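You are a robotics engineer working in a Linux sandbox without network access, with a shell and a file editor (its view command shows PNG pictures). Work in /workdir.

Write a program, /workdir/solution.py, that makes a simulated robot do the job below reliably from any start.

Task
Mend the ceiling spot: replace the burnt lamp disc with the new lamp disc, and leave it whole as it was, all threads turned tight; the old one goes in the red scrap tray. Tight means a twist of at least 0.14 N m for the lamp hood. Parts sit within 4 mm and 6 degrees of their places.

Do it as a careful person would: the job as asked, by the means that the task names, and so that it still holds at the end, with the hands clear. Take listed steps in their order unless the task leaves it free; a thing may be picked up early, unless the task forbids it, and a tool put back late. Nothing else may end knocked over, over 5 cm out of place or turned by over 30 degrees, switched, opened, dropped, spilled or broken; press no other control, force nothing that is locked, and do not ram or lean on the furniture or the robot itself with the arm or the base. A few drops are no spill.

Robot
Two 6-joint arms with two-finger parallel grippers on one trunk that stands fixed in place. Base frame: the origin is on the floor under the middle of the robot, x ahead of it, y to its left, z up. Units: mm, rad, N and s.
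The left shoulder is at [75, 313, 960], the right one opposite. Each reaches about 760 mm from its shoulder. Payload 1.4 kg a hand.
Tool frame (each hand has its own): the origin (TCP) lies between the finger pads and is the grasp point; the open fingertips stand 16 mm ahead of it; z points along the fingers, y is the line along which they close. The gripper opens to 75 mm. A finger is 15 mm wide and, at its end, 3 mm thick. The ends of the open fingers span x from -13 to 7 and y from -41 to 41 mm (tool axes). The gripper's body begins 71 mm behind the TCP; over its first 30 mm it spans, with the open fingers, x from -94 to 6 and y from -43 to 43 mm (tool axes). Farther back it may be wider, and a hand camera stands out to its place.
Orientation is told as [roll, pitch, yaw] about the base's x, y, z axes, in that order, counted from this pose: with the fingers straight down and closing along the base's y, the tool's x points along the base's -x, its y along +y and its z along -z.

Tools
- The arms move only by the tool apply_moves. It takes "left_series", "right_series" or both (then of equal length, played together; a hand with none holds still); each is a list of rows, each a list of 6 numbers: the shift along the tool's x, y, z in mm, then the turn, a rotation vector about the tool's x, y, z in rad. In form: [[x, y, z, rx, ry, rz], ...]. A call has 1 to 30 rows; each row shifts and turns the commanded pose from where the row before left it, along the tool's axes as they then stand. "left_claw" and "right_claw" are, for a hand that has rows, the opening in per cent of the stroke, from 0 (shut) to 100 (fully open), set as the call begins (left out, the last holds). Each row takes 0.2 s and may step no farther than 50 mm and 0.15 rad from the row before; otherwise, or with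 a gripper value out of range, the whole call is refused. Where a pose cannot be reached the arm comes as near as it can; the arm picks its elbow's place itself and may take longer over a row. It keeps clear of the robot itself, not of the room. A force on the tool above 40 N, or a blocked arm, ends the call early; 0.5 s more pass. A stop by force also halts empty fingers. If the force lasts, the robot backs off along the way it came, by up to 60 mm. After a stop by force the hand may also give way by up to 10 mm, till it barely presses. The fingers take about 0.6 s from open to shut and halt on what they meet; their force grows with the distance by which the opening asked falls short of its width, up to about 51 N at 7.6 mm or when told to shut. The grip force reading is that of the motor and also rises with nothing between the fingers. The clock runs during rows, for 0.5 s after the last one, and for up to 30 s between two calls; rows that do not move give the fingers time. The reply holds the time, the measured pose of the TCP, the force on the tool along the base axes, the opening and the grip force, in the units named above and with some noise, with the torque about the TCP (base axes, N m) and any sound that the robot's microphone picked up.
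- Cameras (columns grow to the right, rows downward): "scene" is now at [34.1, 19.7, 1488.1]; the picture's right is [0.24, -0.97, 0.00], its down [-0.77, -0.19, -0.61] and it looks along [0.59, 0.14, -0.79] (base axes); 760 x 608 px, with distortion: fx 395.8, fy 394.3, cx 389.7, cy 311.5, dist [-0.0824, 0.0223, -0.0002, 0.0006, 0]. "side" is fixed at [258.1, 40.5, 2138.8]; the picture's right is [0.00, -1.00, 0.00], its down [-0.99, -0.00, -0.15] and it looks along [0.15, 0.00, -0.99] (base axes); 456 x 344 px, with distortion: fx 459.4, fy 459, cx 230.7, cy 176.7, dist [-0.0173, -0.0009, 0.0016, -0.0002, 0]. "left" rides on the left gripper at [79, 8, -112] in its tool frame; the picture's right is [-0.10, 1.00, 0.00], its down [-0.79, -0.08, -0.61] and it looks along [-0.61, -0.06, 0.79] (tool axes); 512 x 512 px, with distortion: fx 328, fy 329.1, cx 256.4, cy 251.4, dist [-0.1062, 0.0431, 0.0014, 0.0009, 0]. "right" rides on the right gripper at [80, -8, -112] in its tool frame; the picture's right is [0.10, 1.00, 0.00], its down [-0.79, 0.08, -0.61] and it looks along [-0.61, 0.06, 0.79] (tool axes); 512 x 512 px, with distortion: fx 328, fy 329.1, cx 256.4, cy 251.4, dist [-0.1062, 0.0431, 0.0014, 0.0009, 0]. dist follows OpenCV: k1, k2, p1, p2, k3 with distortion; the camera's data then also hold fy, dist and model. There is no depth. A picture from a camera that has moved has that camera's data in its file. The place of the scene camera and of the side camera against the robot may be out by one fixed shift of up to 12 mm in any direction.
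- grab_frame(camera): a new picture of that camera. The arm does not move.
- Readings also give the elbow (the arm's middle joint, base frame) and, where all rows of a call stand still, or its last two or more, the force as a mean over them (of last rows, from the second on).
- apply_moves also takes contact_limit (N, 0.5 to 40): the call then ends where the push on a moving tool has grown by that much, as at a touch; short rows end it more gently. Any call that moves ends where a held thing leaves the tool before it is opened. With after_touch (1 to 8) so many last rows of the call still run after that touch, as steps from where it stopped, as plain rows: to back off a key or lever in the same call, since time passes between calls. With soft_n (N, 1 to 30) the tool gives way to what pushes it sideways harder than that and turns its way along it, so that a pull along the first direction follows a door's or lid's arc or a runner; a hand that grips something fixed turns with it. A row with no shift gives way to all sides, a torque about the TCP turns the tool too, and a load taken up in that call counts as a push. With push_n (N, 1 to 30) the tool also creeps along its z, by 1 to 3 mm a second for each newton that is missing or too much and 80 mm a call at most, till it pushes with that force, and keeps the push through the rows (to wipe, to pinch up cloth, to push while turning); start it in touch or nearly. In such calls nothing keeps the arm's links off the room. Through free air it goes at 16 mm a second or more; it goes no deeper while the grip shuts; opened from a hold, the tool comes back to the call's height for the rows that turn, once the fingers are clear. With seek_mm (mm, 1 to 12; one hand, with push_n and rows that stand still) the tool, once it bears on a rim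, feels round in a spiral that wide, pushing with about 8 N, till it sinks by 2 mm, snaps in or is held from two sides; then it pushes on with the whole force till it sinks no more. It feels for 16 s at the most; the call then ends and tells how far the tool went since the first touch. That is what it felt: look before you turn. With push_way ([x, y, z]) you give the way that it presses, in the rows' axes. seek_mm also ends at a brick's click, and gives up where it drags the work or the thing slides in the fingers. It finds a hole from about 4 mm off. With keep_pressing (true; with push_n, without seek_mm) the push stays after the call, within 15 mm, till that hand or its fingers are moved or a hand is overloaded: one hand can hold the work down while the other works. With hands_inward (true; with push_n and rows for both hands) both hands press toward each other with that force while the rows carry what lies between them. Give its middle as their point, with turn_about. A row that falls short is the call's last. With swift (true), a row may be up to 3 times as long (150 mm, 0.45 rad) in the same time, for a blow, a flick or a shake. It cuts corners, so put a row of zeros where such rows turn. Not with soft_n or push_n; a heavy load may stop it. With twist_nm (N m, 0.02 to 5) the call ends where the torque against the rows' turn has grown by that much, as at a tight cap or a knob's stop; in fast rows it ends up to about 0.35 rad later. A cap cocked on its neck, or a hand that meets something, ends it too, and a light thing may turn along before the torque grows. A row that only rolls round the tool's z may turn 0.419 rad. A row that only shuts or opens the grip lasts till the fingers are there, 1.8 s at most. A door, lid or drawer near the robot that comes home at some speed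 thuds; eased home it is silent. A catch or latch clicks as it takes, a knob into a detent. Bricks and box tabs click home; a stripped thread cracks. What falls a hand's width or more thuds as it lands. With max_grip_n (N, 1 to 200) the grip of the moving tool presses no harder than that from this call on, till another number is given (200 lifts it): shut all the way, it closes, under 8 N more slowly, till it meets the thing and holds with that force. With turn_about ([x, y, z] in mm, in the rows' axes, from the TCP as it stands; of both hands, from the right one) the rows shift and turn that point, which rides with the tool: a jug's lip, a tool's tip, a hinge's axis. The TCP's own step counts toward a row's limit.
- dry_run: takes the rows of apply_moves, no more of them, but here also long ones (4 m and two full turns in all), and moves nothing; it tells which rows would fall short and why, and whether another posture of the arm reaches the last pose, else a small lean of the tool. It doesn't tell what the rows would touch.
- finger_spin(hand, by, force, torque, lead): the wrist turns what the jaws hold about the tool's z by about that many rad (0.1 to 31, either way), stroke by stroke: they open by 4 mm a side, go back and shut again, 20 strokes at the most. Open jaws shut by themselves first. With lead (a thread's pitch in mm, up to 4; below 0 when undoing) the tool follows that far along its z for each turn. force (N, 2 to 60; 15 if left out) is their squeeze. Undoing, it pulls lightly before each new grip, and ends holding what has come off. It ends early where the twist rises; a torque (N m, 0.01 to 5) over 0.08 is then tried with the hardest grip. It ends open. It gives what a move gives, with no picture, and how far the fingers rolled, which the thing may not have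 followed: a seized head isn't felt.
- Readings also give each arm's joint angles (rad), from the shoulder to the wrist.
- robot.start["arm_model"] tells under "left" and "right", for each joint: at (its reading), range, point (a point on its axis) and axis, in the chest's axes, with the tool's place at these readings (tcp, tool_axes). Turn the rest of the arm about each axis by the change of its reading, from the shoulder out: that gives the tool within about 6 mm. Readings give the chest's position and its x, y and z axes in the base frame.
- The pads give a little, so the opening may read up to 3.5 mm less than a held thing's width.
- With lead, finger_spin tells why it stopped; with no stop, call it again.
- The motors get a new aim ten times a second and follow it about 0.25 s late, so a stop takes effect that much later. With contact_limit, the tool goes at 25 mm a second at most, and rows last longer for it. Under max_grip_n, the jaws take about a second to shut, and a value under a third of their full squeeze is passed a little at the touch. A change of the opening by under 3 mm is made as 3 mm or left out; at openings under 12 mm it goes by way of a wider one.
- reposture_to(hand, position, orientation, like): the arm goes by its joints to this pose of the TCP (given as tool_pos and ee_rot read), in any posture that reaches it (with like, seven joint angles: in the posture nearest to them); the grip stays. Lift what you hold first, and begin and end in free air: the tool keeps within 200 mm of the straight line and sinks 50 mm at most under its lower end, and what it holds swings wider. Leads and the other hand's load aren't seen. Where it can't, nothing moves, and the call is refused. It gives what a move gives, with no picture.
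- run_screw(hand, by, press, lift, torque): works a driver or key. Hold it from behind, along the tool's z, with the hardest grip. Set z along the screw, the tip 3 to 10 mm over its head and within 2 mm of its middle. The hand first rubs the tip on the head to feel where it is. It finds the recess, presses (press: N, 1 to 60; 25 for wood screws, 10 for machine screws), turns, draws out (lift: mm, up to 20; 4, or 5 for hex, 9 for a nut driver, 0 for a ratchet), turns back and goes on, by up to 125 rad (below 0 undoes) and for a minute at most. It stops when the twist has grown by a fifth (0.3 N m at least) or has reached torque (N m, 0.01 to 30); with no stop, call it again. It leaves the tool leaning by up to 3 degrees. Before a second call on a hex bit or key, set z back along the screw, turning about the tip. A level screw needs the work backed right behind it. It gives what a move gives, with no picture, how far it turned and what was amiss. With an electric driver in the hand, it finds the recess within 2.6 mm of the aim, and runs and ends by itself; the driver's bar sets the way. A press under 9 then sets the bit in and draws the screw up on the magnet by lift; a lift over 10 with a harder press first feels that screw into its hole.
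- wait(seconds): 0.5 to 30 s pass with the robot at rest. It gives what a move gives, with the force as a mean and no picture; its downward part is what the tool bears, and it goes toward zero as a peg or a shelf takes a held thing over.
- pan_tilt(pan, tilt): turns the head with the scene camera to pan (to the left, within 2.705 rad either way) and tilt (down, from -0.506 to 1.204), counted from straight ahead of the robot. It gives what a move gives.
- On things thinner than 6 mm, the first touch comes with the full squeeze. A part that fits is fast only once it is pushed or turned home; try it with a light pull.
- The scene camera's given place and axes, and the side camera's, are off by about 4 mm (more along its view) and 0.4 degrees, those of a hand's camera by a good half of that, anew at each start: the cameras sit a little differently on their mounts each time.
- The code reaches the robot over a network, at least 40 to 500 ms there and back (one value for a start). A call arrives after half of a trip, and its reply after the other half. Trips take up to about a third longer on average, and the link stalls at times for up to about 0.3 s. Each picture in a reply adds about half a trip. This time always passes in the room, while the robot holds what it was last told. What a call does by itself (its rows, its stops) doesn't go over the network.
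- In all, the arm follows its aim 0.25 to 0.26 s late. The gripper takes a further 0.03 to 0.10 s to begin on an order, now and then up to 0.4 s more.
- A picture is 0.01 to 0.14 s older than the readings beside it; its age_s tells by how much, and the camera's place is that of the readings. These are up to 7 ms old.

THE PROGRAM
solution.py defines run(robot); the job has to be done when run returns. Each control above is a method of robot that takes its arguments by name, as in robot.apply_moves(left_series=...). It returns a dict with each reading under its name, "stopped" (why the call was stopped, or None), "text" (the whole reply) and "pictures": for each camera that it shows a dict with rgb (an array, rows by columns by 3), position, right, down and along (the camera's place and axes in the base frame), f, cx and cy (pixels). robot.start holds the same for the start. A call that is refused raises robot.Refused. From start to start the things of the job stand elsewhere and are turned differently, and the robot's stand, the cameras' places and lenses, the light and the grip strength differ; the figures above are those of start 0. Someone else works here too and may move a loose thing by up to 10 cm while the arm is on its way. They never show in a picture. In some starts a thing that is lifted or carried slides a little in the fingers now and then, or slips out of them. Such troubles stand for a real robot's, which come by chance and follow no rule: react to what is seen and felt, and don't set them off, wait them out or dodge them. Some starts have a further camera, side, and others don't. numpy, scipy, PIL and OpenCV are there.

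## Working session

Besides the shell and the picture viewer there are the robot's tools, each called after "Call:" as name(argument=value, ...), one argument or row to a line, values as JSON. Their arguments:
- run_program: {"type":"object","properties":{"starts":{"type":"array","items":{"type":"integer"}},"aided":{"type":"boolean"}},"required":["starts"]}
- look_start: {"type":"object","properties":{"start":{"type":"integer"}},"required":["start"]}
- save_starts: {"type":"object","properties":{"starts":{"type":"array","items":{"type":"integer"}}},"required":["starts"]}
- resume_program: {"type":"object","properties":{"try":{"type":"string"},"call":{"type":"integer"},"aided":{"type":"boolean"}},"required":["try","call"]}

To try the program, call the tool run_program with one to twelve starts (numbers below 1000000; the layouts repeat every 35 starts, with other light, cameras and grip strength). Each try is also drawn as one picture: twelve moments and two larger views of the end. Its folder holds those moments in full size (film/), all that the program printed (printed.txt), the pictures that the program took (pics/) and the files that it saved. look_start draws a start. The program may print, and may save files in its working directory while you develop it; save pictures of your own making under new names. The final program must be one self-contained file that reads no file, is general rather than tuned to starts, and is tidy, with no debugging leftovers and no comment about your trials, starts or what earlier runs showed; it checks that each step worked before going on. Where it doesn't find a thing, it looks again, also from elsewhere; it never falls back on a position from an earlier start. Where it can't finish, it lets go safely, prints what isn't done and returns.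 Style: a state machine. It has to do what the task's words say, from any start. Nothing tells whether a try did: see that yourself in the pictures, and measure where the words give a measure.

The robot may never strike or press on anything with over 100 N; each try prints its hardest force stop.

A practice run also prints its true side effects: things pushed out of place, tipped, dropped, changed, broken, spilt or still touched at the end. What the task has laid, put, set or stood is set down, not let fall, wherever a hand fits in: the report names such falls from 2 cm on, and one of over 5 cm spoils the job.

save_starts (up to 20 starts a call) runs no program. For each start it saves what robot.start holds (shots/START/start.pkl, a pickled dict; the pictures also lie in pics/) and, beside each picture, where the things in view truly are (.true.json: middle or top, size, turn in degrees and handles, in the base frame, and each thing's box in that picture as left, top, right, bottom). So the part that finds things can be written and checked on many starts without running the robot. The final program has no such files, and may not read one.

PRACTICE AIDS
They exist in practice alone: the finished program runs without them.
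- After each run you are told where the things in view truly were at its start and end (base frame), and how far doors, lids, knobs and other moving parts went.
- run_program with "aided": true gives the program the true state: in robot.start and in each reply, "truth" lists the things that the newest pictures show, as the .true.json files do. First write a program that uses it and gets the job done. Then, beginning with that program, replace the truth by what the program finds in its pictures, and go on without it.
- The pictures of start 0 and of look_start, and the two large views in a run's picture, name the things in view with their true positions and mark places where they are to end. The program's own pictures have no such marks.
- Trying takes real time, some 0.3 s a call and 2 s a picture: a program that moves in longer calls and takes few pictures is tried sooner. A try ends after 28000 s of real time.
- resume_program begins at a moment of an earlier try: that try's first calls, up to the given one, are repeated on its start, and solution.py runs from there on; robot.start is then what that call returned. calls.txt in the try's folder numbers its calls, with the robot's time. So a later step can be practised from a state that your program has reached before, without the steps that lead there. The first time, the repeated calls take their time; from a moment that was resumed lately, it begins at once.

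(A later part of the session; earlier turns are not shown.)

```bash
cd /workdir/dev; cat p4_room.py p5_plan.py devtools.py
```

```text
# ---------------------------------------------------------------- the table

def distance_inside(mask, step):
    return step * cv2.distanceTransform(np.pad(mask, 1).astype(np.uint8), cv2.DIST_L2, 5)[1:-1, 1:-1]


def is_white(view, body, radius, height):
    """Whether a ring on the body is brighter and cooler than the table round it."""
    change = view.usual_tint(view.ring(body, radius, height)) - view.usual_tint(view.ring(body, radius + 18, 0))
    return change[0] > 0.12 and -0.7 < change[2] < -0.06 and change[1] > -0.3


def on_table(view, body):
    """Whether there is mostly bare table round the body."""
    around = view.ring(body, body.shape.solids[0][0] + 12, 0)
    return len(around) > 8 and view.is_wood(around).mean() > 0.5


class Tray:
    """The red tray, found as the rectangle that covers most red and least of anything else."""

    STEP = 2.0

    def __init__(self, view, centre, reach):
        points = grid(centre + 11 * UP, reach + 80, reach + 80, self.STEP)
        seen, tint = view.shows(points), view.tint(points)
        lit = seen & (tint[..., 0] >= np.percentile(tint[seen][:, 0], 60))
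        red = seen & (tint[..., 1] > np.median(tint[lit][:, 1]) + 0.2)
        red = cv2.morphologyEx(np.uint8(red), cv2.MORPH_CLOSE, np.ones((5, 5)))
        cv2.drawContours(red, cv2.findContours(red, cv2.RETR_EXTERNAL, cv2.CHAIN_APPROX_SIMPLE)[0], -1, 1, cv2.FILLED)
        votes = np.where(seen, 2.0 * red - 1, 0).astype(np.float32)
        cells, yaws = grid(np.zeros(3), 80, 80, self.STEP), np.arange(0, np.pi, np.pi / 24)
        covers = [self.inset(cells, yaw) > 0 for yaw in yaws]
        scores = np.array([cv2.filter2D(votes, -1, np.float32(c / c.sum()), borderType=cv2.BORDER_CONSTANT)
                           for c in covers])
        best = np.unravel_index(scores.argmax(), scores.shape)
        near = np.linalg.norm(points - points[best[1:]], axis=-1) < 25
        k, i, j = np.nonzero((scores > scores[best] - 0.02) & near)
        self.yaw = np.angle(np.exp(2j * yaws[k]).sum()) / 2
        self.body = Body(TRAY, at_height(points[i, j].mean(0), centre[2]), quality=float(scores[best]))

    @staticmethod
    def inset(offset, yaw):
        """How far a point, given from the tray's middle, lies inside its rim."""
        return (TRAY_SIZE / 2 - np.abs(offset @ rot(UP * yaw))[..., :2]).min(-1)


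class Room:
    """Where the table is bare and what stands up from it, from one picture of the scene camera."""

    STEP, SLOPE, TALLEST = 4.0, 2.2, 285.0

    def __init__(self, view, table, known):
        self.table = table
        self.points = grid(np.array([500.0, 60.0, table]), 400, 600, self.STEP)
        view.blockers = [PLATE] + known
        seen, wood = view.shows(self.points), view.is_wood(self.points)
        lit = view.tint(self.points)[..., 0] > view.wood[0] - 0.6
        self.bare = distance_inside(cv2.medianBlur(np.uint8(seen & wood), 3), self.STEP)
        tall = cv2.morphologyEx(np.uint8(seen & ~wood & lit), cv2.MORPH_OPEN, np.ones((3, 3)))
        tall = cv2.morphologyEx(tall, cv2.MORPH_CLOSE, np.ones((9, 9))) & (self.points[..., 0] > 215)
        outside = distance_inside(np.pad(1 - tall, 40, "edge"), self.STEP)[40:-40, 40:-40]
        self.depth = distance_inside(tall, self.STEP) - outside

    def lookup(self, layer, points):
        cell = np.rint((points - self.points[0, 0])[..., :2] / self.STEP).astype(int)
        cell = cell.clip(0, np.array(layer.shape) - 1)
        return layer[cell[..., 0], cell[..., 1]]

    def clearance(self, balls, p, R, bodies):
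        """The least distance of balls in the tool's frame from the robot, the bodies and all else."""
        X, radius = p + balls[:, :3] @ R.T, balls[:, 3]
        height = X[:, 2] - self.table
        steep = (height - self.SLOPE * self.lookup(self.depth, X)) / np.hypot(1, self.SLOPE)
        gaps = [np.maximum(steep, height - self.TALLEST), np.where(balls[:, 2] < -60, height, np.inf)]
        mirrored = np.c_[X[:, 0], np.abs(X[:, 1]), X[:, 2]]
        gaps.append(np.linalg.norm((mirrored - PLATE_CORNER).clip(0), axis=1) + 6)
        gaps.append(np.linalg.norm(mirrored - np.c_[[SHOULDER["left"][:2]] * len(X), X[:, 2].clip(max=960)], axis=1) - 55)
        for body in bodies:
            Y = (X - body.foot) @ body.axes().T
            for r, low, high in body.shape.solids:
                out = np.c_[np.hypot(Y[:, 0], Y[:, 1]) - r, np.maximum(Y[:, 2] - high, low - Y[:, 2])]
                gaps.append(np.linalg.norm(out.clip(0), axis=1))
        return float((np.min(gaps, 0) - radius).min())


# ---------------------------------------------------------------- planning

LEANS = (0.26, 0.4, 0.1, 0.55, -0.05, 0.68, -0.2, 0.8, -0.35, -0.5)
TURNS = sorted(np.arange(-8, 9) * 0.2, key=abs)

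Carry = namedtuple("Carry", "cost arm lean yaw_from yaw_to goal")
Sweep = namedtuple("Sweep", "cost arm lean yaw low high")


class Site:
    """Where a part is taken or left: its foot there, the headroom it needs, and what belongs to the place."""

    def __init__(self, kind, foot, rise, own=None, long_side=None, turns=TURNS):
        self.kind, self.foot, self.rise, self.own = kind, foot, rise, own
        self.long_side, self.turns, self.stances = long_side, turns, {}


class Planner:
    """Chooses arms, hand attitudes, free places and paths that keep clear of everything.

    mishaps: (arm, position, orientation) where a step went wrong; such poses are shunned.
    """

    def __init__(self, room, arms, bodies, mishaps):
        self.room, self.arms, self.bodies, self.mishaps = room, arms, bodies, mishaps

    def others(self, *own):
        return [body for body in self.bodies if body not in own]

    def strain(self, arm, p, R, balls, bodies):
        """0 for a pose with room to spare, more near a limit, infinite beyond one."""
        spare = arm.margin(p, R)
        gap = self.room.clearance(balls, p, R, bodies) if spare > 0 else 0
        return max(0, 1 - spare / 0.15) ** 2 + 2 * max(0, 1 - gap / 25) ** 2 if gap > 3 else np.inf

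    def dislike(self, arm, p, R):
        return sum(np.exp(-(span(p, at) / 60) ** 2 - np.sum(rotvec(R @ turned.T) ** 2) / 0.25**2)
                   for who, at, turned in self.mishaps if who is arm)

    def stance(self, arm, part, site, lean):
        """The cost and yaw of the best way to hold a part at a site with this arm and lean."""
        if (arm, lean) not in site.stances:
            balls, bodies, best = hand_balls(OPEN), self.others(site.own), (np.inf, 0.0)
            for turn in site.turns:
                yaw = arm.bearing(site.foot) + turn
                cost = 0.4 * turn**2 + (0 if site.long_side is None else 0.5 * np.cos(yaw - site.long_side) ** 2)
                p, R = grip_pose(site.foot + part.grip * UP, yaw, lean)
                cost += self.dislike(arm, p, R) + (4 if site.kind == "base" else 2) * arm.stretch(p, R) ** 2
                for height in (site.rise, 0, site.rise / 2):
                    cost += self.strain(arm, p + height * UP, R, balls, bodies) / 2 if cost < best[0] else 0
                best = min(best, (cost, yaw))
            site.stances[arm, lean] = best
        return site.stances[arm, lean]

    @staticmethod
    def effort(arm, lean):
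        return 4 * (lean - LEANS[0]) ** 2 + 0.5 * (not arm.calibrated)

    def direct(self, part, start, goal):
        best = Carry(np.inf, None, 0, 0, 0, goal)
        for arm, lean in itertools.product(self.arms, LEANS):
            cost = self.effort(arm, lean) + (60 * max(0, lean - 0.55) ** 2 if goal.kind == "base" else 0)
            if cost < best.cost:
                first, yaw_from = self.stance(arm, part, start, lean)
                second, yaw_to = self.stance(arm, part, goal, lean) if cost + first < best.cost else (np.inf, 0)
                if cost + first + second < best.cost:
                    best = Carry(cost + first + second, arm, lean, yaw_from, yaw_to, goal)
        return best

    def free_sites(self, part, near):
        """Bare places on the table with their costs, the roomy and near ones first."""
        points, bare = self.room.points[::3, ::3], self.room.bare[::3, ::3] - part.width / 2
        reach = np.min([np.linalg.norm((points - s)[..., :2], axis=-1) for s in SHOULDER.values()], 0)
        usable = (bare > 14) & (reach < 600)
        points = points[usable]
        costs = 3 * (1 - bare[usable] / 55).clip(0) ** 2 + np.linalg.norm((points - near)[:, :2], axis=1) / 400
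        taken = []
        for k in costs.argsort():
            if all(span(points[k], other) > 30 for other in taken):
                taken.append(points[k])
                yield costs[k], Site("table", points[k], part.headroom(), turns=(0, -0.5, 0.5, -1, 1))

    def carry(self, part, start, goal=None):
        """The next carry toward goal: straight there, or to a free place if it has to change hands or grip."""
        best = self.direct(part, start, goal) if goal else Carry(np.inf, None, 0, 0, 0, None)
        for cost, site in self.free_sites(part, (start.foot + (goal or start).foot) / 2):
            cost += 1.5 if goal else 0
            if cost >= best.cost:
                break
            leg = self.direct(part, start, site)
            if goal and cost + leg.cost < best.cost:
                cost += self.direct(part, site, goal).cost
            if cost + leg.cost < best.cost:
                best = leg._replace(cost=cost + leg.cost)
        if best.arm is None:
            raise Trouble("no arm can carry the %s" % part.name)
        return best

    def resting_place(self, arm):
        """A free site for the part that an arm holds, and the hand's orientation there."""
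        part, lean, best = arm.hold.part, arm.hold.lean(), (np.inf, None, 0.0)
        for cost, site in self.free_sites(part, self.bodies[0].foot):
            if cost >= best[0]:
                break
            strain, yaw = self.stance(arm, part, site, lean)
            if cost + strain < best[0]:
                best = (cost + strain, site, yaw)
        if best[1] is None:
            raise Trouble("there is no free place for the %s" % part.name)
        return best[1], attitude(best[2], lean)

    def sweep(self, part, site):
        """The arm, lean and range of yaw for turning a part about its axis."""
        best, balls, bodies = Sweep(np.inf, None, 0, 0, 0, 0), hand_balls(OPEN), self.others(site.own)
        for arm, lean in itertools.product(self.arms, LEANS):
            cost, yaw = self.stance(arm, part, site, lean)
            cost += self.effort(arm, lean)
            if cost >= best.cost:
                continue
            ends = []
            for step in (-0.1, 0.1):
                end = yaw
                while abs(end + step - arm.bearing(site.foot)) < 1.35 and self.strain(
                        arm, *grip_pose(site.foot + part.grip * UP, end + step, lean), balls, bodies) < 1:
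                    end += step
                ends.append(end)
            cost += 2.6 / max(ends[1] - ends[0], 1e-3) - 1
            if cost < best.cost and ends[1] - ends[0] > 0.7:
                best = Sweep(cost, arm, lean, yaw, *ends)
        if best.arm is None:
            raise Trouble("no arm can turn the %s" % part.name)
        return best

    def vantage(self, arm, point, turn, lean, distances=(200, 240, 290, 350)):
        """A pose from which the hand's camera sees a point past the fingers, or None."""
        R = attitude(arm.bearing(point) + turn, lean)
        for distance, angle in itertools.product(distances, (0.4, 0.7)):
            p = point - R @ (CAMERA + distance * np.array([-np.sin(angle), 0, np.cos(angle)]))
            if p[2] > point[2] + 50 and self.strain(arm, p, R, hand_balls(OPEN), self.bodies) < 0.6:
                return p, R
        return None

    def path(self, arm, goal_p, goal_R):
        """Waypoints to a pose: the shortest way round or over what stands between."""
        (p, R), balls, best = arm.pose(), arm.balls(), (np.inf, None)
        half = rot(UP * (facing(goal_R) - facing(R)) / 2)
        middle_R = rot(rotvec(half.T @ goal_R @ (half @ R).T) / 2) @ half @ R
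        ends = [(arm.margin(*pose), self.room.clearance(balls, *pose, self.bodies))
                for pose in ((p, R), (goal_p, goal_R))]
        least_spare, least_gap = np.minimum(np.min(ends, 0) - [0.02, 3], [0, 5])
        top = max(p[2], goal_p[2])
        for height, pull in itertools.product(((p[2] + goal_p[2]) / 2, top, top + 40, top + 90, top + 140),
                                              (0, 50, 110, -50)):
            waypoints = [(at_height(q, height) - pull * unit(level(q - SHOULDER[arm.side])), turned)
                         for q, turned in ((p, R), ((p + goal_p) / 2, middle_R), (goal_p, goal_R))
                         if q[2] < height - 1 or turned is middle_R] + [(goal_p, goal_R)]
            poses = arm.route(waypoints, 20, 0.15)
            cost = np.linalg.norm(np.diff([p] + [q for q, _ in waypoints], axis=0), axis=1).sum() / 100
            for pose in poses:
                if cost < best[0]:
                    gap = self.room.clearance(balls, *pose, self.bodies)
                    blocked = gap < least_gap or arm.margin(*pose) < least_spare
                    cost += np.inf if blocked else 2 * max(0, 1 - gap / 30) ** 2
            if cost < best[0]:
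                best = (cost, waypoints)
        if best[1] is None:
            raise Trouble("no clear path for the %s arm" % arm.side)
        return best[1]




# ======== development only
import pickle,time,sys,traceback
np.set_printoptions(precision=2,suppress=True,linewidth=190)
import types
_print=print;_log=open('log.txt','w')
def log(*a): _print(*a,file=_log,flush=True)
SAID=[]
def print(*a): SAID.append('#%d %s'%(SPY.n,' '.join(map(str,a))));log('#%d'%SPY.n,*a)
class Spy:
    def __init__(s,robot):
        s._r=robot;s.start=robot.start;s.Refused=robot.Refused;s.truth=robot.start.get('truth');s.n=0;s.last=robot.start;s.pics=0;s.seen={}
    def __getattr__(s,name):
        def f(**kw):
            r=getattr(s._r,name)(**kw);s.n+=1;s.pics+=name=='grab_frame'
            if 'truth' in r:
                s.truth=r['truth']
                if name=='grab_frame':s.tell()
            if 'clock' in r:s.last=r
            extra=[l for l in r['text'].split('\n') if not l.startswith(('left_','right_','chest','head','clock','left joints','right joints','taken'))]
            if extra:log('  !',s.n,name,extra)
            return r
        return f
    def tell(s):
        out=[]
        for t in s.truth or []:
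            if any(w in t['name'] for w in('lamp','reflector','lens','louvre','tray')):
                v=np.array(t.get('centre',t.get('top'))+[t['yaw'],t.get('tilt',0)]);n=t['name'].replace('spot lamp ','').replace('lamp ','')
                if n not in s.seen or np.abs(v-s.seen[n]).max()>0:out.append('%s %d %d %d y%d t%d'%(n,*v))
                s.seen[n]=v
        if out:log('    T',s.n,' | '.join(out))
def brief(x):
    if isinstance(x,Body):return 'B%s ax%s q%.2f'%(x.foot.round(1),(x.axis[:2]*100).round(1),x.quality)
    if isinstance(x,Part):return x.name[:9]
    if isinstance(x,Arm):return x.side
    if isinstance(x,Site):return '%s%s'%(x.kind,x.foot.round())
    if isinstance(x,(float,np.floating)):return '%.2f'%x
    if isinstance(x,(tuple,list)):return '('+' '.join(brief(y) for y in x)+')'
    if isinstance(x,np.ndarray):return str(x) if x.ndim==1 else ''
    if isinstance(x,(View,Shape)) or callable(x):return ''
    return str(x)
def trace(cls,name,args=True,after=None,indent='  '):
    f=getattr(cls,name)
    def g(self,*a,**k):
        try:r=f(self,*a,**k)
        except Trouble as e:
            log(indent+name,SPY.n,'TROUBLE',e);raise
        log(indent+name,SPY.n,brief(a) if args else '','->',brief(r),after(self,*a) if after else '');return r
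    g.__name__=name;setattr(cls,name,g)
def state(name):
    f=getattr(Job,name)
    def g(self):
        log('==',name,SPY.n,'t=%.0f'%SPY.last['clock'])
        if name!='survey' and name!='decide':
            rb=self.robot;self.robot=None
            for a in self.arms:a.robot=None
            pl=self.planner;ov=self.overview;self.planner=self.overview=None
            try:pickle.dump(self,open('job%d.pkl'%SPY.n,'wb'))
            except Exception as e:log('no pickle',e)
            self.robot=rb;self.planner=pl;self.overview=ov
            for a in self.arms:a.robot=rb
        return f(self)
    g.__name__=name;setattr(Job,name,g)
_look=Arm.look
def look(self):
    v=_look(self);b=v.blockers[0];v.name='v%03d'%SPY.n
    pickle.dump(dict(jpg=cv2.imencode('.png',v.rgb)[1],position=v.eye,right=v.axes[0],down=v.axes[1],along=v.axes[2],f=v.focal[0],fy=v.focal[1],cx=v.centre[0],cy=v.centre[1],dist=v.dist,hand=(b.p,b.R,self.gap),truth=SPY.truth),open(v.name+'.pkl','wb'));return v
Arm.look=look
SENDS=[];_send=Arm.send
def send(self,aims,**k):
    a0,m0=self.aim.copy(),self.motors.copy();r=_send(self,aims,**k)
    SENDS.append(dict(n=SPY.n,side=self.side,a0=a0,m0=m0,aims=np.array(aims),m1=self.motors.copy(),load=self.load.copy(),band=self.band.copy(),way=self.way.copy(),stop=r,by=[sys._getframe(i).f_code.co_name for i in (1,2,3,4)],F=self.force,T=self.torque));return r
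Arm.send=send
_find=View.find
def find(self,guess,reach,spread):
    b=_find(self,guess,reach,spread)
    if sys._getframe(1).f_code.co_name not in('search','<listcomp>'):log('      find',SPY.n,sys._getframe(1).f_code.co_name,'r%d'%reach,brief(b),'d',(b.foot-guess.foot).round(1))
    return b
View.find=find
for n in 'survey search learn_arm unscrew take_off scrap put_on tighten put_aside finish recover give_up'.split():state(n)
trace(View,'search',indent='      ');trace(Planner,'carry');trace(Planner,'sweep')
trace(Job,'calibrate',after=lambda s,a,*_:'%s %s %s band %s'%((a.cal.x[:12]*1000).round(),a.cal.x[12:15],a.cal.x[18:],(a.band*1000).round()))
trace(Job,'measure_top');trace(Job,'slip_on',after=lambda s,a,*_:'foot %s F%s'%(a.held().foot-s.spot.foot,a.force))
trace(Job,'touch_down',args=False,after=lambda s,a,f:'%s F%s'%(a.held().foot-f,a.force))
trace(Job,'turn_hood',args=False,after=lambda s,w,y,p:'yaw %.2f by %.2f press %.0f F%s turns %.2f'%(facing(w.arm.pose()[1]),y,p,w.arm.force,s.thread/2/np.pi))
trace(Job,'see_hold',args=False,indent='    ',after=lambda s,a:'%s %s gap %.1f'%(a.hold.foot,a.hold.axis*100,a.gap))
def gl(a,pt,g):
    m=a.place(pt)-g;b=a.bearing(g);return '%s z%.1f miss r%.1f t%.1f z%.1f'%(sys._getframe(2).f_code.co_name,g[2]-740,m@heading(b),m@heading(b+np.pi/2),m[2])
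trace(Arm,'glide',args=False,indent='    ',after=gl)
trace(Arm,'claw',indent='    ',after=lambda a,o:'gap %.1f'%a.gap)
trace(Tray,'__init__',args=False,indent='      tray',after=lambda t,*a:'%s yaw %.0f'%(brief(t.body),np.degrees(t.yaw)))
_run=run
def run(robot):
    global SPY
    _m=types.ModuleType(__name__);_m.__dict__.update(globals());sys.modules[__name__]=_m
    SPY=Spy(robot);t=time.process_time()
    try:_run(SPY)
    except Exception:print(traceback.format_exc())
    print('end clock %.0f pics %d cpu %.0f'%(SPY.last['clock'],SPY.pics,time.process_time()-t))
    pickle.dump(SENDS,open('sends.pkl','wb'))
    for l in SAID if len(SAID)<7 else SAID[:3]+['... %d more'%(len(SAID)-6)]+SAID[-3:]:_print(l[-700:] if 'Traceback' in l else l[:130])
```

```bash
cd /workdir/dev; cat p6_job.py
```

```text
# ---------------------------------------------------------------- the job

PARK_YAW = {"left": 0.45, "right": 0.0}
HEAD_POSES = ((0.15, 1.0), (0.7, 0.9), (-0.45, 0.9))
TOUR = ((0, 0.3), (0, 0.05), (-0.9, 0.1), (-0.8, 0.5), (-0.4, 0.7), (0, 0.55), (0.4, 0.7), (0.8, 0.5), (0.9, 0.1))
NUDGES = ((0, 0), (0, 0), (-1.2, 0), (1.2, 0), (0, 1.2), (0, -1.2), (-2.4, 0), (2.4, 0))
GOOD_FIT = 0.45
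LIGHT_PRESS, FIRM_PRESS = 10.0, 25.0
TIGHT_TWIST, LEAST_TWIST = 0.25, 0.17
MOST_TROUBLES = 14


class Job:
    """The state machine. Each state is a method that returns the next state."""

    def __init__(self, robot):
        self.robot = robot
        self.arms = [Arm(robot, side) for side in SHOULDER]
        self.burnt = Part("burnt disc", DISC, 46.6, 18, 3, 52, 58)
        self.new = Part("new disc", DISC, 46.6, 18, 3, 52, 58)
        self.optics = Part("reflector with lens and louvre", OPTICS, 46.6, 45, 5, 64, 70)
        self.hood = Part("hood", HOOD, 58, 73, 40, HOOD_TIGHT, 109, (97, 76, 57))
        self.mounted = [self.burnt, self.optics, self.hood]
        self.wanted = [self.new, self.optics, self.hood]
        self.thread, self.tight, self.scrapped, self.crooked = THREAD, False, False, False
        self.table, self.scene_shift, self.seen_close = TABLE_GUESS, np.zeros(3), False
        self.spot = self.tray = self.overview = self.planner = None
        self.missing, self.false_leads, self.mishaps, self.troubles = set(), [], [], 0

    def run(self):
        state = self.survey
        while state:
            try:
                state = state()
            except (Trouble, self.robot.Refused) as trouble:
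                print("Trouble in %s: %s" % (state.__name__, trouble))
                self.troubles += 1
                state = self.recover if self.troubles < MOST_TROUBLES else self.give_up

    # ------------------------------------------------------------ states

    def survey(self):
        """Takes the arms out of the head's view and finds everything anew."""
        self.park()
        self.overview = None
        self.missing = {"spot", "tray", *self.loose_parts()}
        for pan, tilt in HEAD_POSES:
            self.robot.pan_tilt(pan=pan, tilt=tilt)
            view = View(self.robot.grab_frame(camera="scene")["pictures"]["scene"])
            view.eye += self.scene_shift
            view.blockers.append(PLATE)
            if "spot" in self.missing and self.find_spot(view):
                self.overview = view
            if self.overview:
                view.wood = self.overview.table_tint(self.spot)
                self.find_things(view, np.array([430, 60, self.table]), 430)
            if not self.missing:
                break
        if not self.overview:
            raise Trouble("the spot is not in sight")
        self.map_room()
        return self.decide

    def decide(self):
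        if any(arm.hold for arm in self.arms):
            return self.put_aside
        if not any(arm.calibrated for arm in self.arms):
            return self.learn_arm
        if self.missing:
            return self.search
        if self.crooked or self.mounted != self.wanted[:len(self.mounted)]:
            return self.unscrew if self.thread > 0 else self.take_off
        if not self.scrapped:
            return self.scrap
        if self.mounted != self.wanted:
            return self.put_on
        return self.finish if self.tight else self.tighten

    def learn_arm(self):
        arm = self.planner.sweep(self.hood, self.site_of(self.hood)).arm
        self.calibrate(arm, self.spot, 12, 4)
        self.table = arm.cal.x[20]
        self.place_spot(arm.cal.x[18:], close=True)
        return self.survey

    def search(self):
        """Looks with the hands' cameras for what the head could not see."""
        places = [thing.body.foot for thing in self.missing if isinstance(thing, Part) and thing.body]
        places += [self.spot.foot] + list(grid(np.array([400, 60, self.table]), 150, 200, 150).reshape(-1, 3))
        for place in places:
            arm = min(self.arms, key=lambda a: span(place, SHOULDER[a.side]) - 100 * a.calibrated)
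            poses = (self.planner.vantage(arm, place, turn, lean, (300, 360))
                     for lean in (0.1, 0.35, -0.2, 0.6) for turn in (0, 0.7, -0.7))
            pose = next((pose for pose in poses if pose), None)
            if pose:
                self.park(but=arm)
                self.enlist(arm, self.spot)
                self.travel(arm, pose)
                view = arm.look()
                view.blockers.append(PLATE)
                self.find_things(view, place, 190)
                self.map_room()
            if not self.missing:
                self.park()
                return self.decide
        raise Trouble("not found: " + ", ".join(getattr(thing, "name", thing) for thing in self.missing))

    def unscrew(self):
        sweep = self.reach_hood()
        self.tight, stiff = False, True
        while self.thread > -0.7:
            yaw = self.grip_hood(sweep, sweep.low)
            if stiff:
                self.turn_hood(sweep, min(0.55, sweep.high - yaw), self.firm_press(sweep.arm))
                stiff = False
            self.turn_hood(sweep, sweep.high - facing(sweep.arm.pose()[1]), LIGHT_PRESS)
            self.release_hood(sweep)
        self.set_thread(0)
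        self.withdraw(sweep)
        return self.survey

    def take_off(self):
        part = self.mounted[-1]
        self.carry(part, self.tray_site() if part is self.burnt else None)
        return self.survey

    def scrap(self):
        self.carry(self.burnt, self.tray_site())
        return self.survey

    def put_on(self):
        part = self.wanted[len(self.mounted)]
        self.carry(part, self.base_site(part))
        return self.survey

    def tighten(self):
        """Runs the hood down under a light press, and pulls it tight in short turns under a firm one."""
        sweep = self.reach_hood()
        arm, idle, firm = sweep.arm, [], []
        while not self.tight and self.thread < THREAD + 2.5 * np.pi:
            room = self.grip_hood(sweep, sweep.high) - sweep.low
            free_run = min(THREAD - 1.3 - self.thread, room)
            if free_run > 0.2 and not firm:
                idle.append(self.turn_hood(sweep, -free_run, LIGHT_PRESS))
                room -= free_run
                if idle[-1] > self.running_twist(idle[:-1]) + 0.13:
                    firm.append(idle.pop())
            press = self.firm_press(arm) if room > 0.1 else 0
            while room > 0.1 and not self.tight:
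                firm.append(self.turn_hood(sweep, -0.11, press))
                room -= 0.11
                self.tight = self.feels_tight(np.array(firm) - self.running_twist(idle))
            self.release_hood(sweep)
        self.withdraw(sweep)
        pulled, self.tight = self.tight, False
        _, height, tilt = self.measure_top(arm.look())
        if not pulled or height > HOOD_TIGHT + 2.2 or tilt > 0.07:
            self.crooked = True
            raise Trouble("the hood has not screwed down tight")
        self.tight = True
        self.set_thread(THREAD)
        return self.survey

    def put_aside(self):
        for arm in self.arms:
            if arm.hold:
                self.set_down(arm, *self.planner.resting_place(arm))
        return self.survey

    def finish(self):
        print("Done: the new disc is in, the hood is tight and the burnt disc lies in the tray.")
        return None

    def recover(self):
        """Takes the hands up from whatever they were at, and notes a part that has been lost."""
        for arm in self.arms:
            if arm.pose()[0][2] > self.table + 230 and not arm.hold:
                continue
            self.mishaps.append((arm, *arm.pose()))
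            arm.follow([arm.pose()] * 3, touching=True)
            if arm.hold and abs(arm.gap - arm.hold.part.width) > 5:
                arm.hold.part.body = Body(arm.hold.part.shape, at_height(arm.held().foot, self.table))
                arm.hold = None
            if arm.hold and arm.hold.part in self.mounted:
                self.put_back(arm)
            if not arm.hold:
                arm.claw(OPEN)
            self.lift_clear(arm)
        return self.survey

    def give_up(self):
        for step in (self.recover, self.put_aside, self.lower_holds, self.park):
            try:
                if self.planner:
                    step()
            except (Trouble, self.robot.Refused) as trouble:
                print("Trouble while letting go: %s" % trouble)
        open_steps = [] if self.scrapped else ["the burnt disc is not in the tray"]
        open_steps += ["the %s is not in place" % part.name for part in self.wanted if part not in self.mounted]
        open_steps += ["the top part sits crooked"] * self.crooked + ["the hood is not tightened"] * (not self.tight)
        print("Not done: " + "; ".join(open_steps or ["the last look at the table"]))
        return None

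    # ------------------------------------------------------------ what is where

    def loose_parts(self):
        away = self.mounted + [arm.hold.part for arm in self.arms if arm.hold] + [self.burnt] * self.scrapped
        return [part for part in (self.hood, self.optics, self.new, self.burnt) if part not in away]

    def stack(self, parts):
        """The shape of the base with these parts on it."""
        if self.hood in parts:
            return FLANGE + HOOD.raised(self.hood.seat)
        return sum((part.shape.raised(part.seat) for part in parts), FLANGE + NECK) if parts else FLANGE + NECK + PIN

    def set_thread(self, angle):
        self.thread = angle
        self.hood.seat = float(np.interp(angle, (0, THREAD), (HOOD_LOOSE, HOOD_TIGHT)))

    def place_spot(self, foot, close=False):
        self.spot = Body(self.stack(self.mounted), at_height(foot, self.table))
        self.seen_close = close
        if self.planner:
            self.planner.bodies[0] = self.spot

    def find_spot(self, view):
        """Finds the spot with the scene camera, and shifts that camera to agree with the hand's."""
        shape = self.stack(self.mounted)
        body = self.spot and view.find(Body(shape, self.spot.foot), 22, (15, 3, 0.01))
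        if body and body.quality > 0.55 and self.seen_close:
            view.eye += self.spot.foot - body.foot
            self.scene_shift += self.spot.foot - body.foot
            body = self.spot
        elif not body or body.quality <= 0.55:
            body = view.search(shape, np.array([430, 60, self.table]), 430, lambda v, b: is_white(v, b, 38, 7.6))
            if not body or body.quality < 0.5:
                return False
        self.place_spot(body.foot)
        self.missing.discard("spot")
        return True

    def find_things(self, view, centre, reach):
        """Finds the missing parts and the tray in a picture: where they were, or else anywhere near centre."""
        view.blockers += [self.spot] + [part.body for part in self.loose_parts() if part not in self.missing]
        for anywhere, part in itertools.product((False, True), self.loose_parts()):
            body = None
            if part in self.missing and anywhere:
                body = view.search(part.shape, centre, reach, lambda v, b: self.looks_like(part, v, b))
            elif part in self.missing and part.body:
                body = view.find(Body(part.shape, part.body.foot), 10, (8, 3, 0.01))
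            if body and body.quality > GOOD_FIT and self.looks_like(part, view, body):
                part.body = Body(part.shape, at_height(body.foot, self.table))
                view.blockers.append(part.body)
                self.missing.discard(part)
        if "tray" in self.missing:
            tray = Tray(view, centre, reach - 70)
            if tray.body.quality > 0.6:
                self.tray = tray
                self.missing.discard("tray")

    def looks_like(self, part, view, body):
        if sum(span(body.foot, lead) < 15 for lead in self.false_leads) > 1 or not on_table(view, body):
            return False
        if part is self.new:
            return is_white(view, body, 19, 12)
        return view.shows(body.point(part.height)[None])[0]

    def map_room(self):
        bodies = [self.spot] + [part.body for part in self.loose_parts() if part not in self.missing]
        bodies += [] if "tray" in self.missing else [self.tray.body]
        self.planner = Planner(Room(self.overview, self.table, bodies), self.arms, bodies, self.mishaps)

    def base_site(self, part):
        return Site("base", self.spot.point(part.seat), max(part.headroom(), part.entry + HOVER - part.seat), self.spot)

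    def tray_site(self):
        return Site("tray", self.tray.body.point(TRAY_FLOOR), 45, self.tray.body, self.tray.yaw)

    def site_of(self, part):
        return self.base_site(part) if part in self.mounted else Site("table", part.body.foot, part.headroom(), part.body)

    # ------------------------------------------------------------ looking closely

    def calibrate(self, arm, target, across, height):
        """Learns where the hand truly is by looking at a standing body from several sides."""
        arm.cal, tints = Calibration(arm.side), []
        arm.cal.set_target(target.foot, across, height)
        for turn, lean in TOUR:
            pose = self.planner.vantage(arm, target.point(target.shape.solids[-1][2] / 2), turn, lean)
            if pose:
                self.travel(arm, pose)
                view = arm.look()
                view.blockers += self.planner.others(target) + [PLATE]
                body = view.find(Body(target.shape, arm.cal.x[18:]), 20 if tints else 45, (20, 20, 0.08))
                if body.quality > 0.5 and arm.cal.observe(arm.joints(), view.eye, body):
                    tints.append(view.table_tint(body))
        if len(tints) < 3:
            raise Trouble("the %s hand's camera has lost sight of its target" % arm.side)
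        arm.calibrated, arm.wood = True, np.nanmedian(tints, 0)

    def enlist(self, arm, target):
        """Calibrates an arm that has not worked yet, so that it agrees with the other on where a body stands."""
        if not arm.calibrated:
            self.calibrate(arm, target, 8, 3)
            arm.shift = target.foot - arm.cal.x[18:]

    def see_base(self, view, parts, reach):
        body = view.find(Body(self.stack(parts), self.spot.foot), reach, (reach, 3, 0.006))
        if body.quality < GOOD_FIT:
            raise Trouble("the spot is not where it was")
        self.place_spot(body.foot, close=True)
        return body

    def see_top(self, view):
        """The top part of the spot on its own, however it sits."""
        part = self.mounted[-1]
        top = view.find(Body(part.shape, self.spot.point(part.seat)), 10, (5, 5, 0.08))
        if top.quality < GOOD_FIT:
            raise Trouble("the %s is not seen on the base" % part.name)
        view.blockers.append(top)
        return top

    def measure_top(self, view):
        """The top part's offset from the base's axis, its height over the base's foot, and its tilt."""
        top = self.see_top(view)
        base = self.see_base(view, self.mounted[:-1], 6)
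        height = (top.foot - base.foot) @ base.axis
        return span(top.foot, base.point(height)), height, np.linalg.norm(np.cross(top.axis, base.axis))

    def see_part(self, arm, part, reach):
        """Where a standing or mounted part is, by the hand's camera."""
        view = arm.look()
        if part in self.mounted:
            base = self.see_base(view, self.mounted[:len(self.mounted) - self.crooked], reach)
            return self.see_top(view) if self.crooked else Body(part.shape, base.point(part.seat), base.axis)
        body = view.find(part.body, reach, (reach, 3, 0.006))
        if body.quality < GOOD_FIT:
            self.false_leads.append(part.body.foot)
            raise Trouble("the %s is not where it was" % part.name)
        part.body.foot = at_height(body.foot, self.table)
        return body

    def see_hold(self, arm):
        """Checks how the part sits in the fingers; gives the picture, with the part as a blocker."""
        view, part = arm.look(), arm.hold.part
        before = arm.held()
        body = view.find(before, 10, (5, 5, 0.06))
        if abs(arm.gap - part.width) > 3.5 or body.quality < GOOD_FIT:
            raise Trouble("the %s is not in the fingers as it should be" % part.name)
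        still = view.refine(before, before, (0.2, 0.3, 0.003), (2, 1.5, 1.5))
        if still.quality > body.quality - 0.06:
            body = still
        arm.hold = Hold(part, body, *arm.pose())
        view.blockers.append(body)
        return view

    # ------------------------------------------------------------ moving and carrying

    def travel(self, arm, pose):
        arm.move(*self.planner.path(arm, *pose))

    def park(self, but=None):
        for arm in self.arms:
            yaw = PARK_YAW[arm.side]
            R = attitude(yaw, arm.hold.lean() if arm.hold else 0.1)
            places = [SHOULDER[arm.side] + out * heading(yaw) + up * UP for out in (210, 270, 330) for up in (45, 0)]
            p = next((p for p in places if arm.margin(p, R) > 0), places[0])
            if arm is not but and np.linalg.norm(arm.pose()[0] - p) > 25:
                waypoints = self.planner.path(arm, p, R) if self.planner else [(p, R)]
                arm.move(*waypoints, step=28 if arm.hold else 42, turn=0.13)

    def lift_clear(self, arm):
        """Rises straight up, as far as the arm reaches, till hand and load are over the spot's top."""
        p, R = arm.pose()
        lowest = min(p[2] - 18, arm.held().foot[2] if arm.hold else np.inf)
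        heights = [h for h in np.arange(10, self.table + 135 - lowest, 10) if arm.margin(p + h * UP, R) > -0.03]
        if heights:
            arm.rise(heights[-1], step=8)

    def approach(self, arm, part, yaw, lean):
        """Brings the open fingers down round a part."""
        self.enlist(arm, self.spot if part in self.mounted else part.body)
        if arm.gap < OPEN - 3:
            arm.claw(OPEN)
        self.travel(arm, grip_pose(self.site_of(part).foot + (part.height + HOVER) * UP, yaw, lean))
        body = self.see_part(arm, part, 22)
        arm.move(*[grip_pose(body.foot + h * UP, yaw, lean) for h in (part.height + 6, part.grip + 9)], step=9)
        for _ in range(8):
            goal = self.see_part(arm, part, 8).point(part.grip)
            miss = arm.place(pad_tip(lean)) - goal
            if abs(miss[2] - 0.5) < (5 if part is self.hood else 1.7) and np.hypot(*miss[:2]) < 2.5:
                return
            if miss[2] < 2.2:
                arm.rise(10)
            arm.glide(pad_tip(lean), goal + 0.7 * UP)
        raise Trouble("the fingers do not settle round the %s" % part.name)

    def carry(self, part, goal):
        start = self.site_of(part)
        plan = self.planner.carry(part, start, goal)
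        self.pick(plan.arm, part, plan.yaw_from, plan.lean)
        deliver = {"table": self.set_down, "tray": self.lay_in_tray, "base": self.mount}[plan.goal.kind]
        deliver(plan.arm, plan.goal, attitude(plan.yaw_to, plan.lean))

    def pick(self, arm, part, yaw, lean):
        self.approach(arm, part, yaw, lean)
        arm.claw(0)
        if abs(arm.gap - part.width + 0.7) > 2.2:
            raise Trouble("the fingers have not closed on the %s" % part.name)
        arm.hold = Hold(part, self.see_part(arm, part, 5), *arm.pose())
        p, R = arm.pose()
        if part not in self.mounted:
            self.planner.bodies.remove(part.body)
            arm.move((p + 25 * UP, R), step=8)
            return
        arm.move((p + 10 * UP, R), step=4)
        base = self.see_hold(arm).find(Body(self.stack(self.mounted[:-1]), self.spot.point(4)), 8, (5, 8, 0.03))
        if base.foot[2] > self.table + 4:
            self.set_thread(np.pi if part is self.hood else 0)
            raise Trouble("the base comes up with the %s" % part.name)
        arm.move((p + (part.entry + 10 - part.seat) * UP, R), step=9)
        self.mounted.pop()
        self.crooked = False
        self.set_thread(0)
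        self.place_spot(self.spot.foot, self.seen_close)

    def touch_down(self, arm, foot):
        """Lowers the held part till it stands at foot."""
        for depth in (2.5, 6, 10):
            arm.glide(arm.hold.foot, foot - depth * UP, touching=True)
            height = arm.held().foot[2] - foot[2]
            if height > 5 and depth > 3:
                raise Trouble("something is in the way of the %s" % arm.hold.part.name)
            if 5 > height > 1.2 - depth:
                break

    def let_go(self, arm, opening, rise):
        arm.hold = None
        arm.claw(opening)
        arm.rise(rise)

    def put_back(self, arm):
        self.touch_down(arm, at_height(arm.held().foot, self.table + arm.hold.part.seat))
        arm.hold = None

    def lower_holds(self):
        """The last way to let go: straight down till the part rests on something."""
        for arm in self.arms:
            while arm.hold:
                goal = arm.held().foot - 14 * UP
                arm.glide(arm.hold.foot, goal, touching=True)
                if arm.held().foot[2] > goal[2] + 8:
                    self.let_go(arm, OPEN, arm.hold.part.headroom())

    def set_down(self, arm, site, R):
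        part = arm.hold.part
        self.travel(arm, arm.hold.pose(site.foot + 25 * UP, R))
        self.see_hold(arm)
        arm.move(arm.hold.pose(site.foot + 9 * UP, R), step=8)
        self.touch_down(arm, at_height(arm.held().foot, self.table))
        part.body = Body(part.shape, at_height(arm.held().foot, self.table))
        self.planner.bodies.append(part.body)
        self.let_go(arm, OPEN, site.rise)

    def lay_in_tray(self, arm, site, R):
        self.travel(arm, arm.hold.pose(site.foot + site.rise * UP, R))
        tray = Tray(self.see_hold(arm), self.tray.body.foot, 30)
        if tray.body.quality < 0.3 or span(tray.body.foot, site.foot) > 18:
            raise Trouble("the tray is not where it was")
        foot = (site.foot + tray.body.point(TRAY_FLOOR)) / 2
        arm.move(arm.hold.pose(foot + 9 * UP, R), step=9)
        self.touch_down(arm, foot)
        self.burnt.body = Body(DISC, arm.held().foot)
        self.let_go(arm, self.burnt.width + 9, site.rise)
        body = arm.look().find(self.burnt.body, 8, (5, 3, 0.05))
        self.scrapped = bool(body.quality > GOOD_FIT and Tray.inset(body.foot - tray.body.foot, tray.yaw) > 22)

    def mount(self, arm, site, R):
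        """Puts the held part on the base; where it lands high, lifts it and tries a little aside."""
        part = arm.hold.part
        self.travel(arm, arm.hold.pose(self.spot.point(part.entry + HOVER), R))
        self.see_base(self.see_hold(arm), self.mounted, 22)
        for nudge in NUDGES:
            if self.slip_on(arm, R, nudge):
                break
            arm.rise(self.table + part.entry + 14 - arm.held().foot[2], step=7)
        else:
            raise Trouble("the %s does not go on" % part.name)
        self.mounted.append(part)
        self.crooked = True
        self.let_go(arm, OPEN, part.headroom())
        offset, height, tilt = self.measure_top(arm.look())
        self.crooked = bool(offset > 3 or abs(height - part.seat) > 2.5 or tilt > 0.08)
        if self.crooked:
            raise Trouble("the %s sits crooked" % part.name)

    def slip_on(self, arm, R, nudge):
        """Lowers the held part by sight, on a slant, so that no joint turns back. Tells whether it got home."""
        part, bearing = arm.hold.part, arm.bearing(self.spot.foot)
        out, across = heading(bearing), heading(bearing + np.pi / 2)
        arm.move(arm.hold.pose(self.spot.point(part.entry + HOVER) + 7 * across, R), step=7)
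        stages = [(part.entry + 13, 3.5), (part.entry + 4.5, 0.7)] + [(h, 0) for h in (*part.stops, part.seat - 1.5)]
        for height, slant in stages:
            for deeper in (0, 2):
                base = self.see_base(self.see_hold(arm), self.mounted, 6)
                goal = base.point(height - deeper) + nudge[0] * out + (nudge[1] + slant) * across
                arm.glide(arm.hold.foot, goal, touching=height < part.entry)
                if height > part.entry or arm.held().foot[2] - base.foot[2] < height + 4.3:
                    break
            else:
                return False
        return True

    # ------------------------------------------------------------ the hood's thread

    def reach_hood(self):
        sweep = self.planner.sweep(self.hood, self.site_of(self.hood))
        self.approach(sweep.arm, self.hood, sweep.yaw, sweep.lean)
        return sweep

    def swing_to(self, sweep, yaw):
        """Takes the open hand round the hood's axis till it faces yaw."""
        start, point = facing(sweep.arm.pose()[1]), self.spot.point(self.hood.seat + self.hood.grip)
        yaws = np.linspace(start, yaw, int(abs(yaw - start) / 0.12) + 2)
        sweep.arm.follow(eased([grip_pose(point, a, sweep.lean) for a in yaws]))

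    def grip_hood(self, sweep, yaw):
        """Shuts the fingers on the hood with the hand facing yaw; gives the yaw reached."""
        arm, tip = sweep.arm, pad_tip(sweep.lean)
        self.swing_to(sweep, yaw)
        for _ in range(2):
            goal = self.see_part(arm, self.hood, 8).point(self.hood.grip)
            if span(arm.place(tip), goal) < 3:
                break
            arm.glide(tip, goal)
        arm.claw(0)
        if abs(arm.gap - self.hood.width) > 3.5:
            raise Trouble("the fingers have not closed on the hood")
        return facing(arm.pose()[1])

    @staticmethod
    def firm_press(arm):
        """Presses the held hood down so that the table holds the base; gives the force that the arm allows."""
        arm.follow([arm.pose()] * 2, press=14)
        return min(FIRM_PRESS, 14 + 32 - np.linalg.norm(arm.force))

    def turn_hood(self, sweep, angle, press):
        """Turns the held hood anticlockwise by angle while pressing down; gives the twist at the end."""
        arm, (p, R) = sweep.arm, sweep.arm.pose()
        turns = [rot(UP * a) for a in np.r_[0, np.linspace(0, angle, int(abs(angle) / 0.12) + 2)]]
        try:
            arm.follow(eased([(self.spot.foot + turn @ (p - self.spot.foot), turn @ R) for turn in turns]), press=press)
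        finally:
            self.set_thread(self.thread - (facing(arm.pose()[1]) - facing(R)) * (0.96 if angle > 0 else 1))
        return float(arm.torque[2])

    @staticmethod
    def running_twist(readings):
        return float(np.median([0.05] + readings))

    def feels_tight(self, twists):
        """The twist has risen well over what is asked, or has stayed over it while the base turns along."""
        risen = len(twists) > 1 and twists[-1] > TIGHT_TWIST and twists[-2] > 0.1
        return bool(risen or len(twists) > 5 and np.median(twists[-6:]) > LEAST_TWIST)

    @staticmethod
    def release_hood(sweep):
        sweep.arm.follow([sweep.arm.pose()] * 2, touching=True)
        sweep.arm.claw(OPEN)

    def withdraw(self, sweep):
        self.swing_to(sweep, sweep.yaw)
        sweep.arm.rise(self.hood.headroom())


def run(robot):
    Job(robot).run()
```

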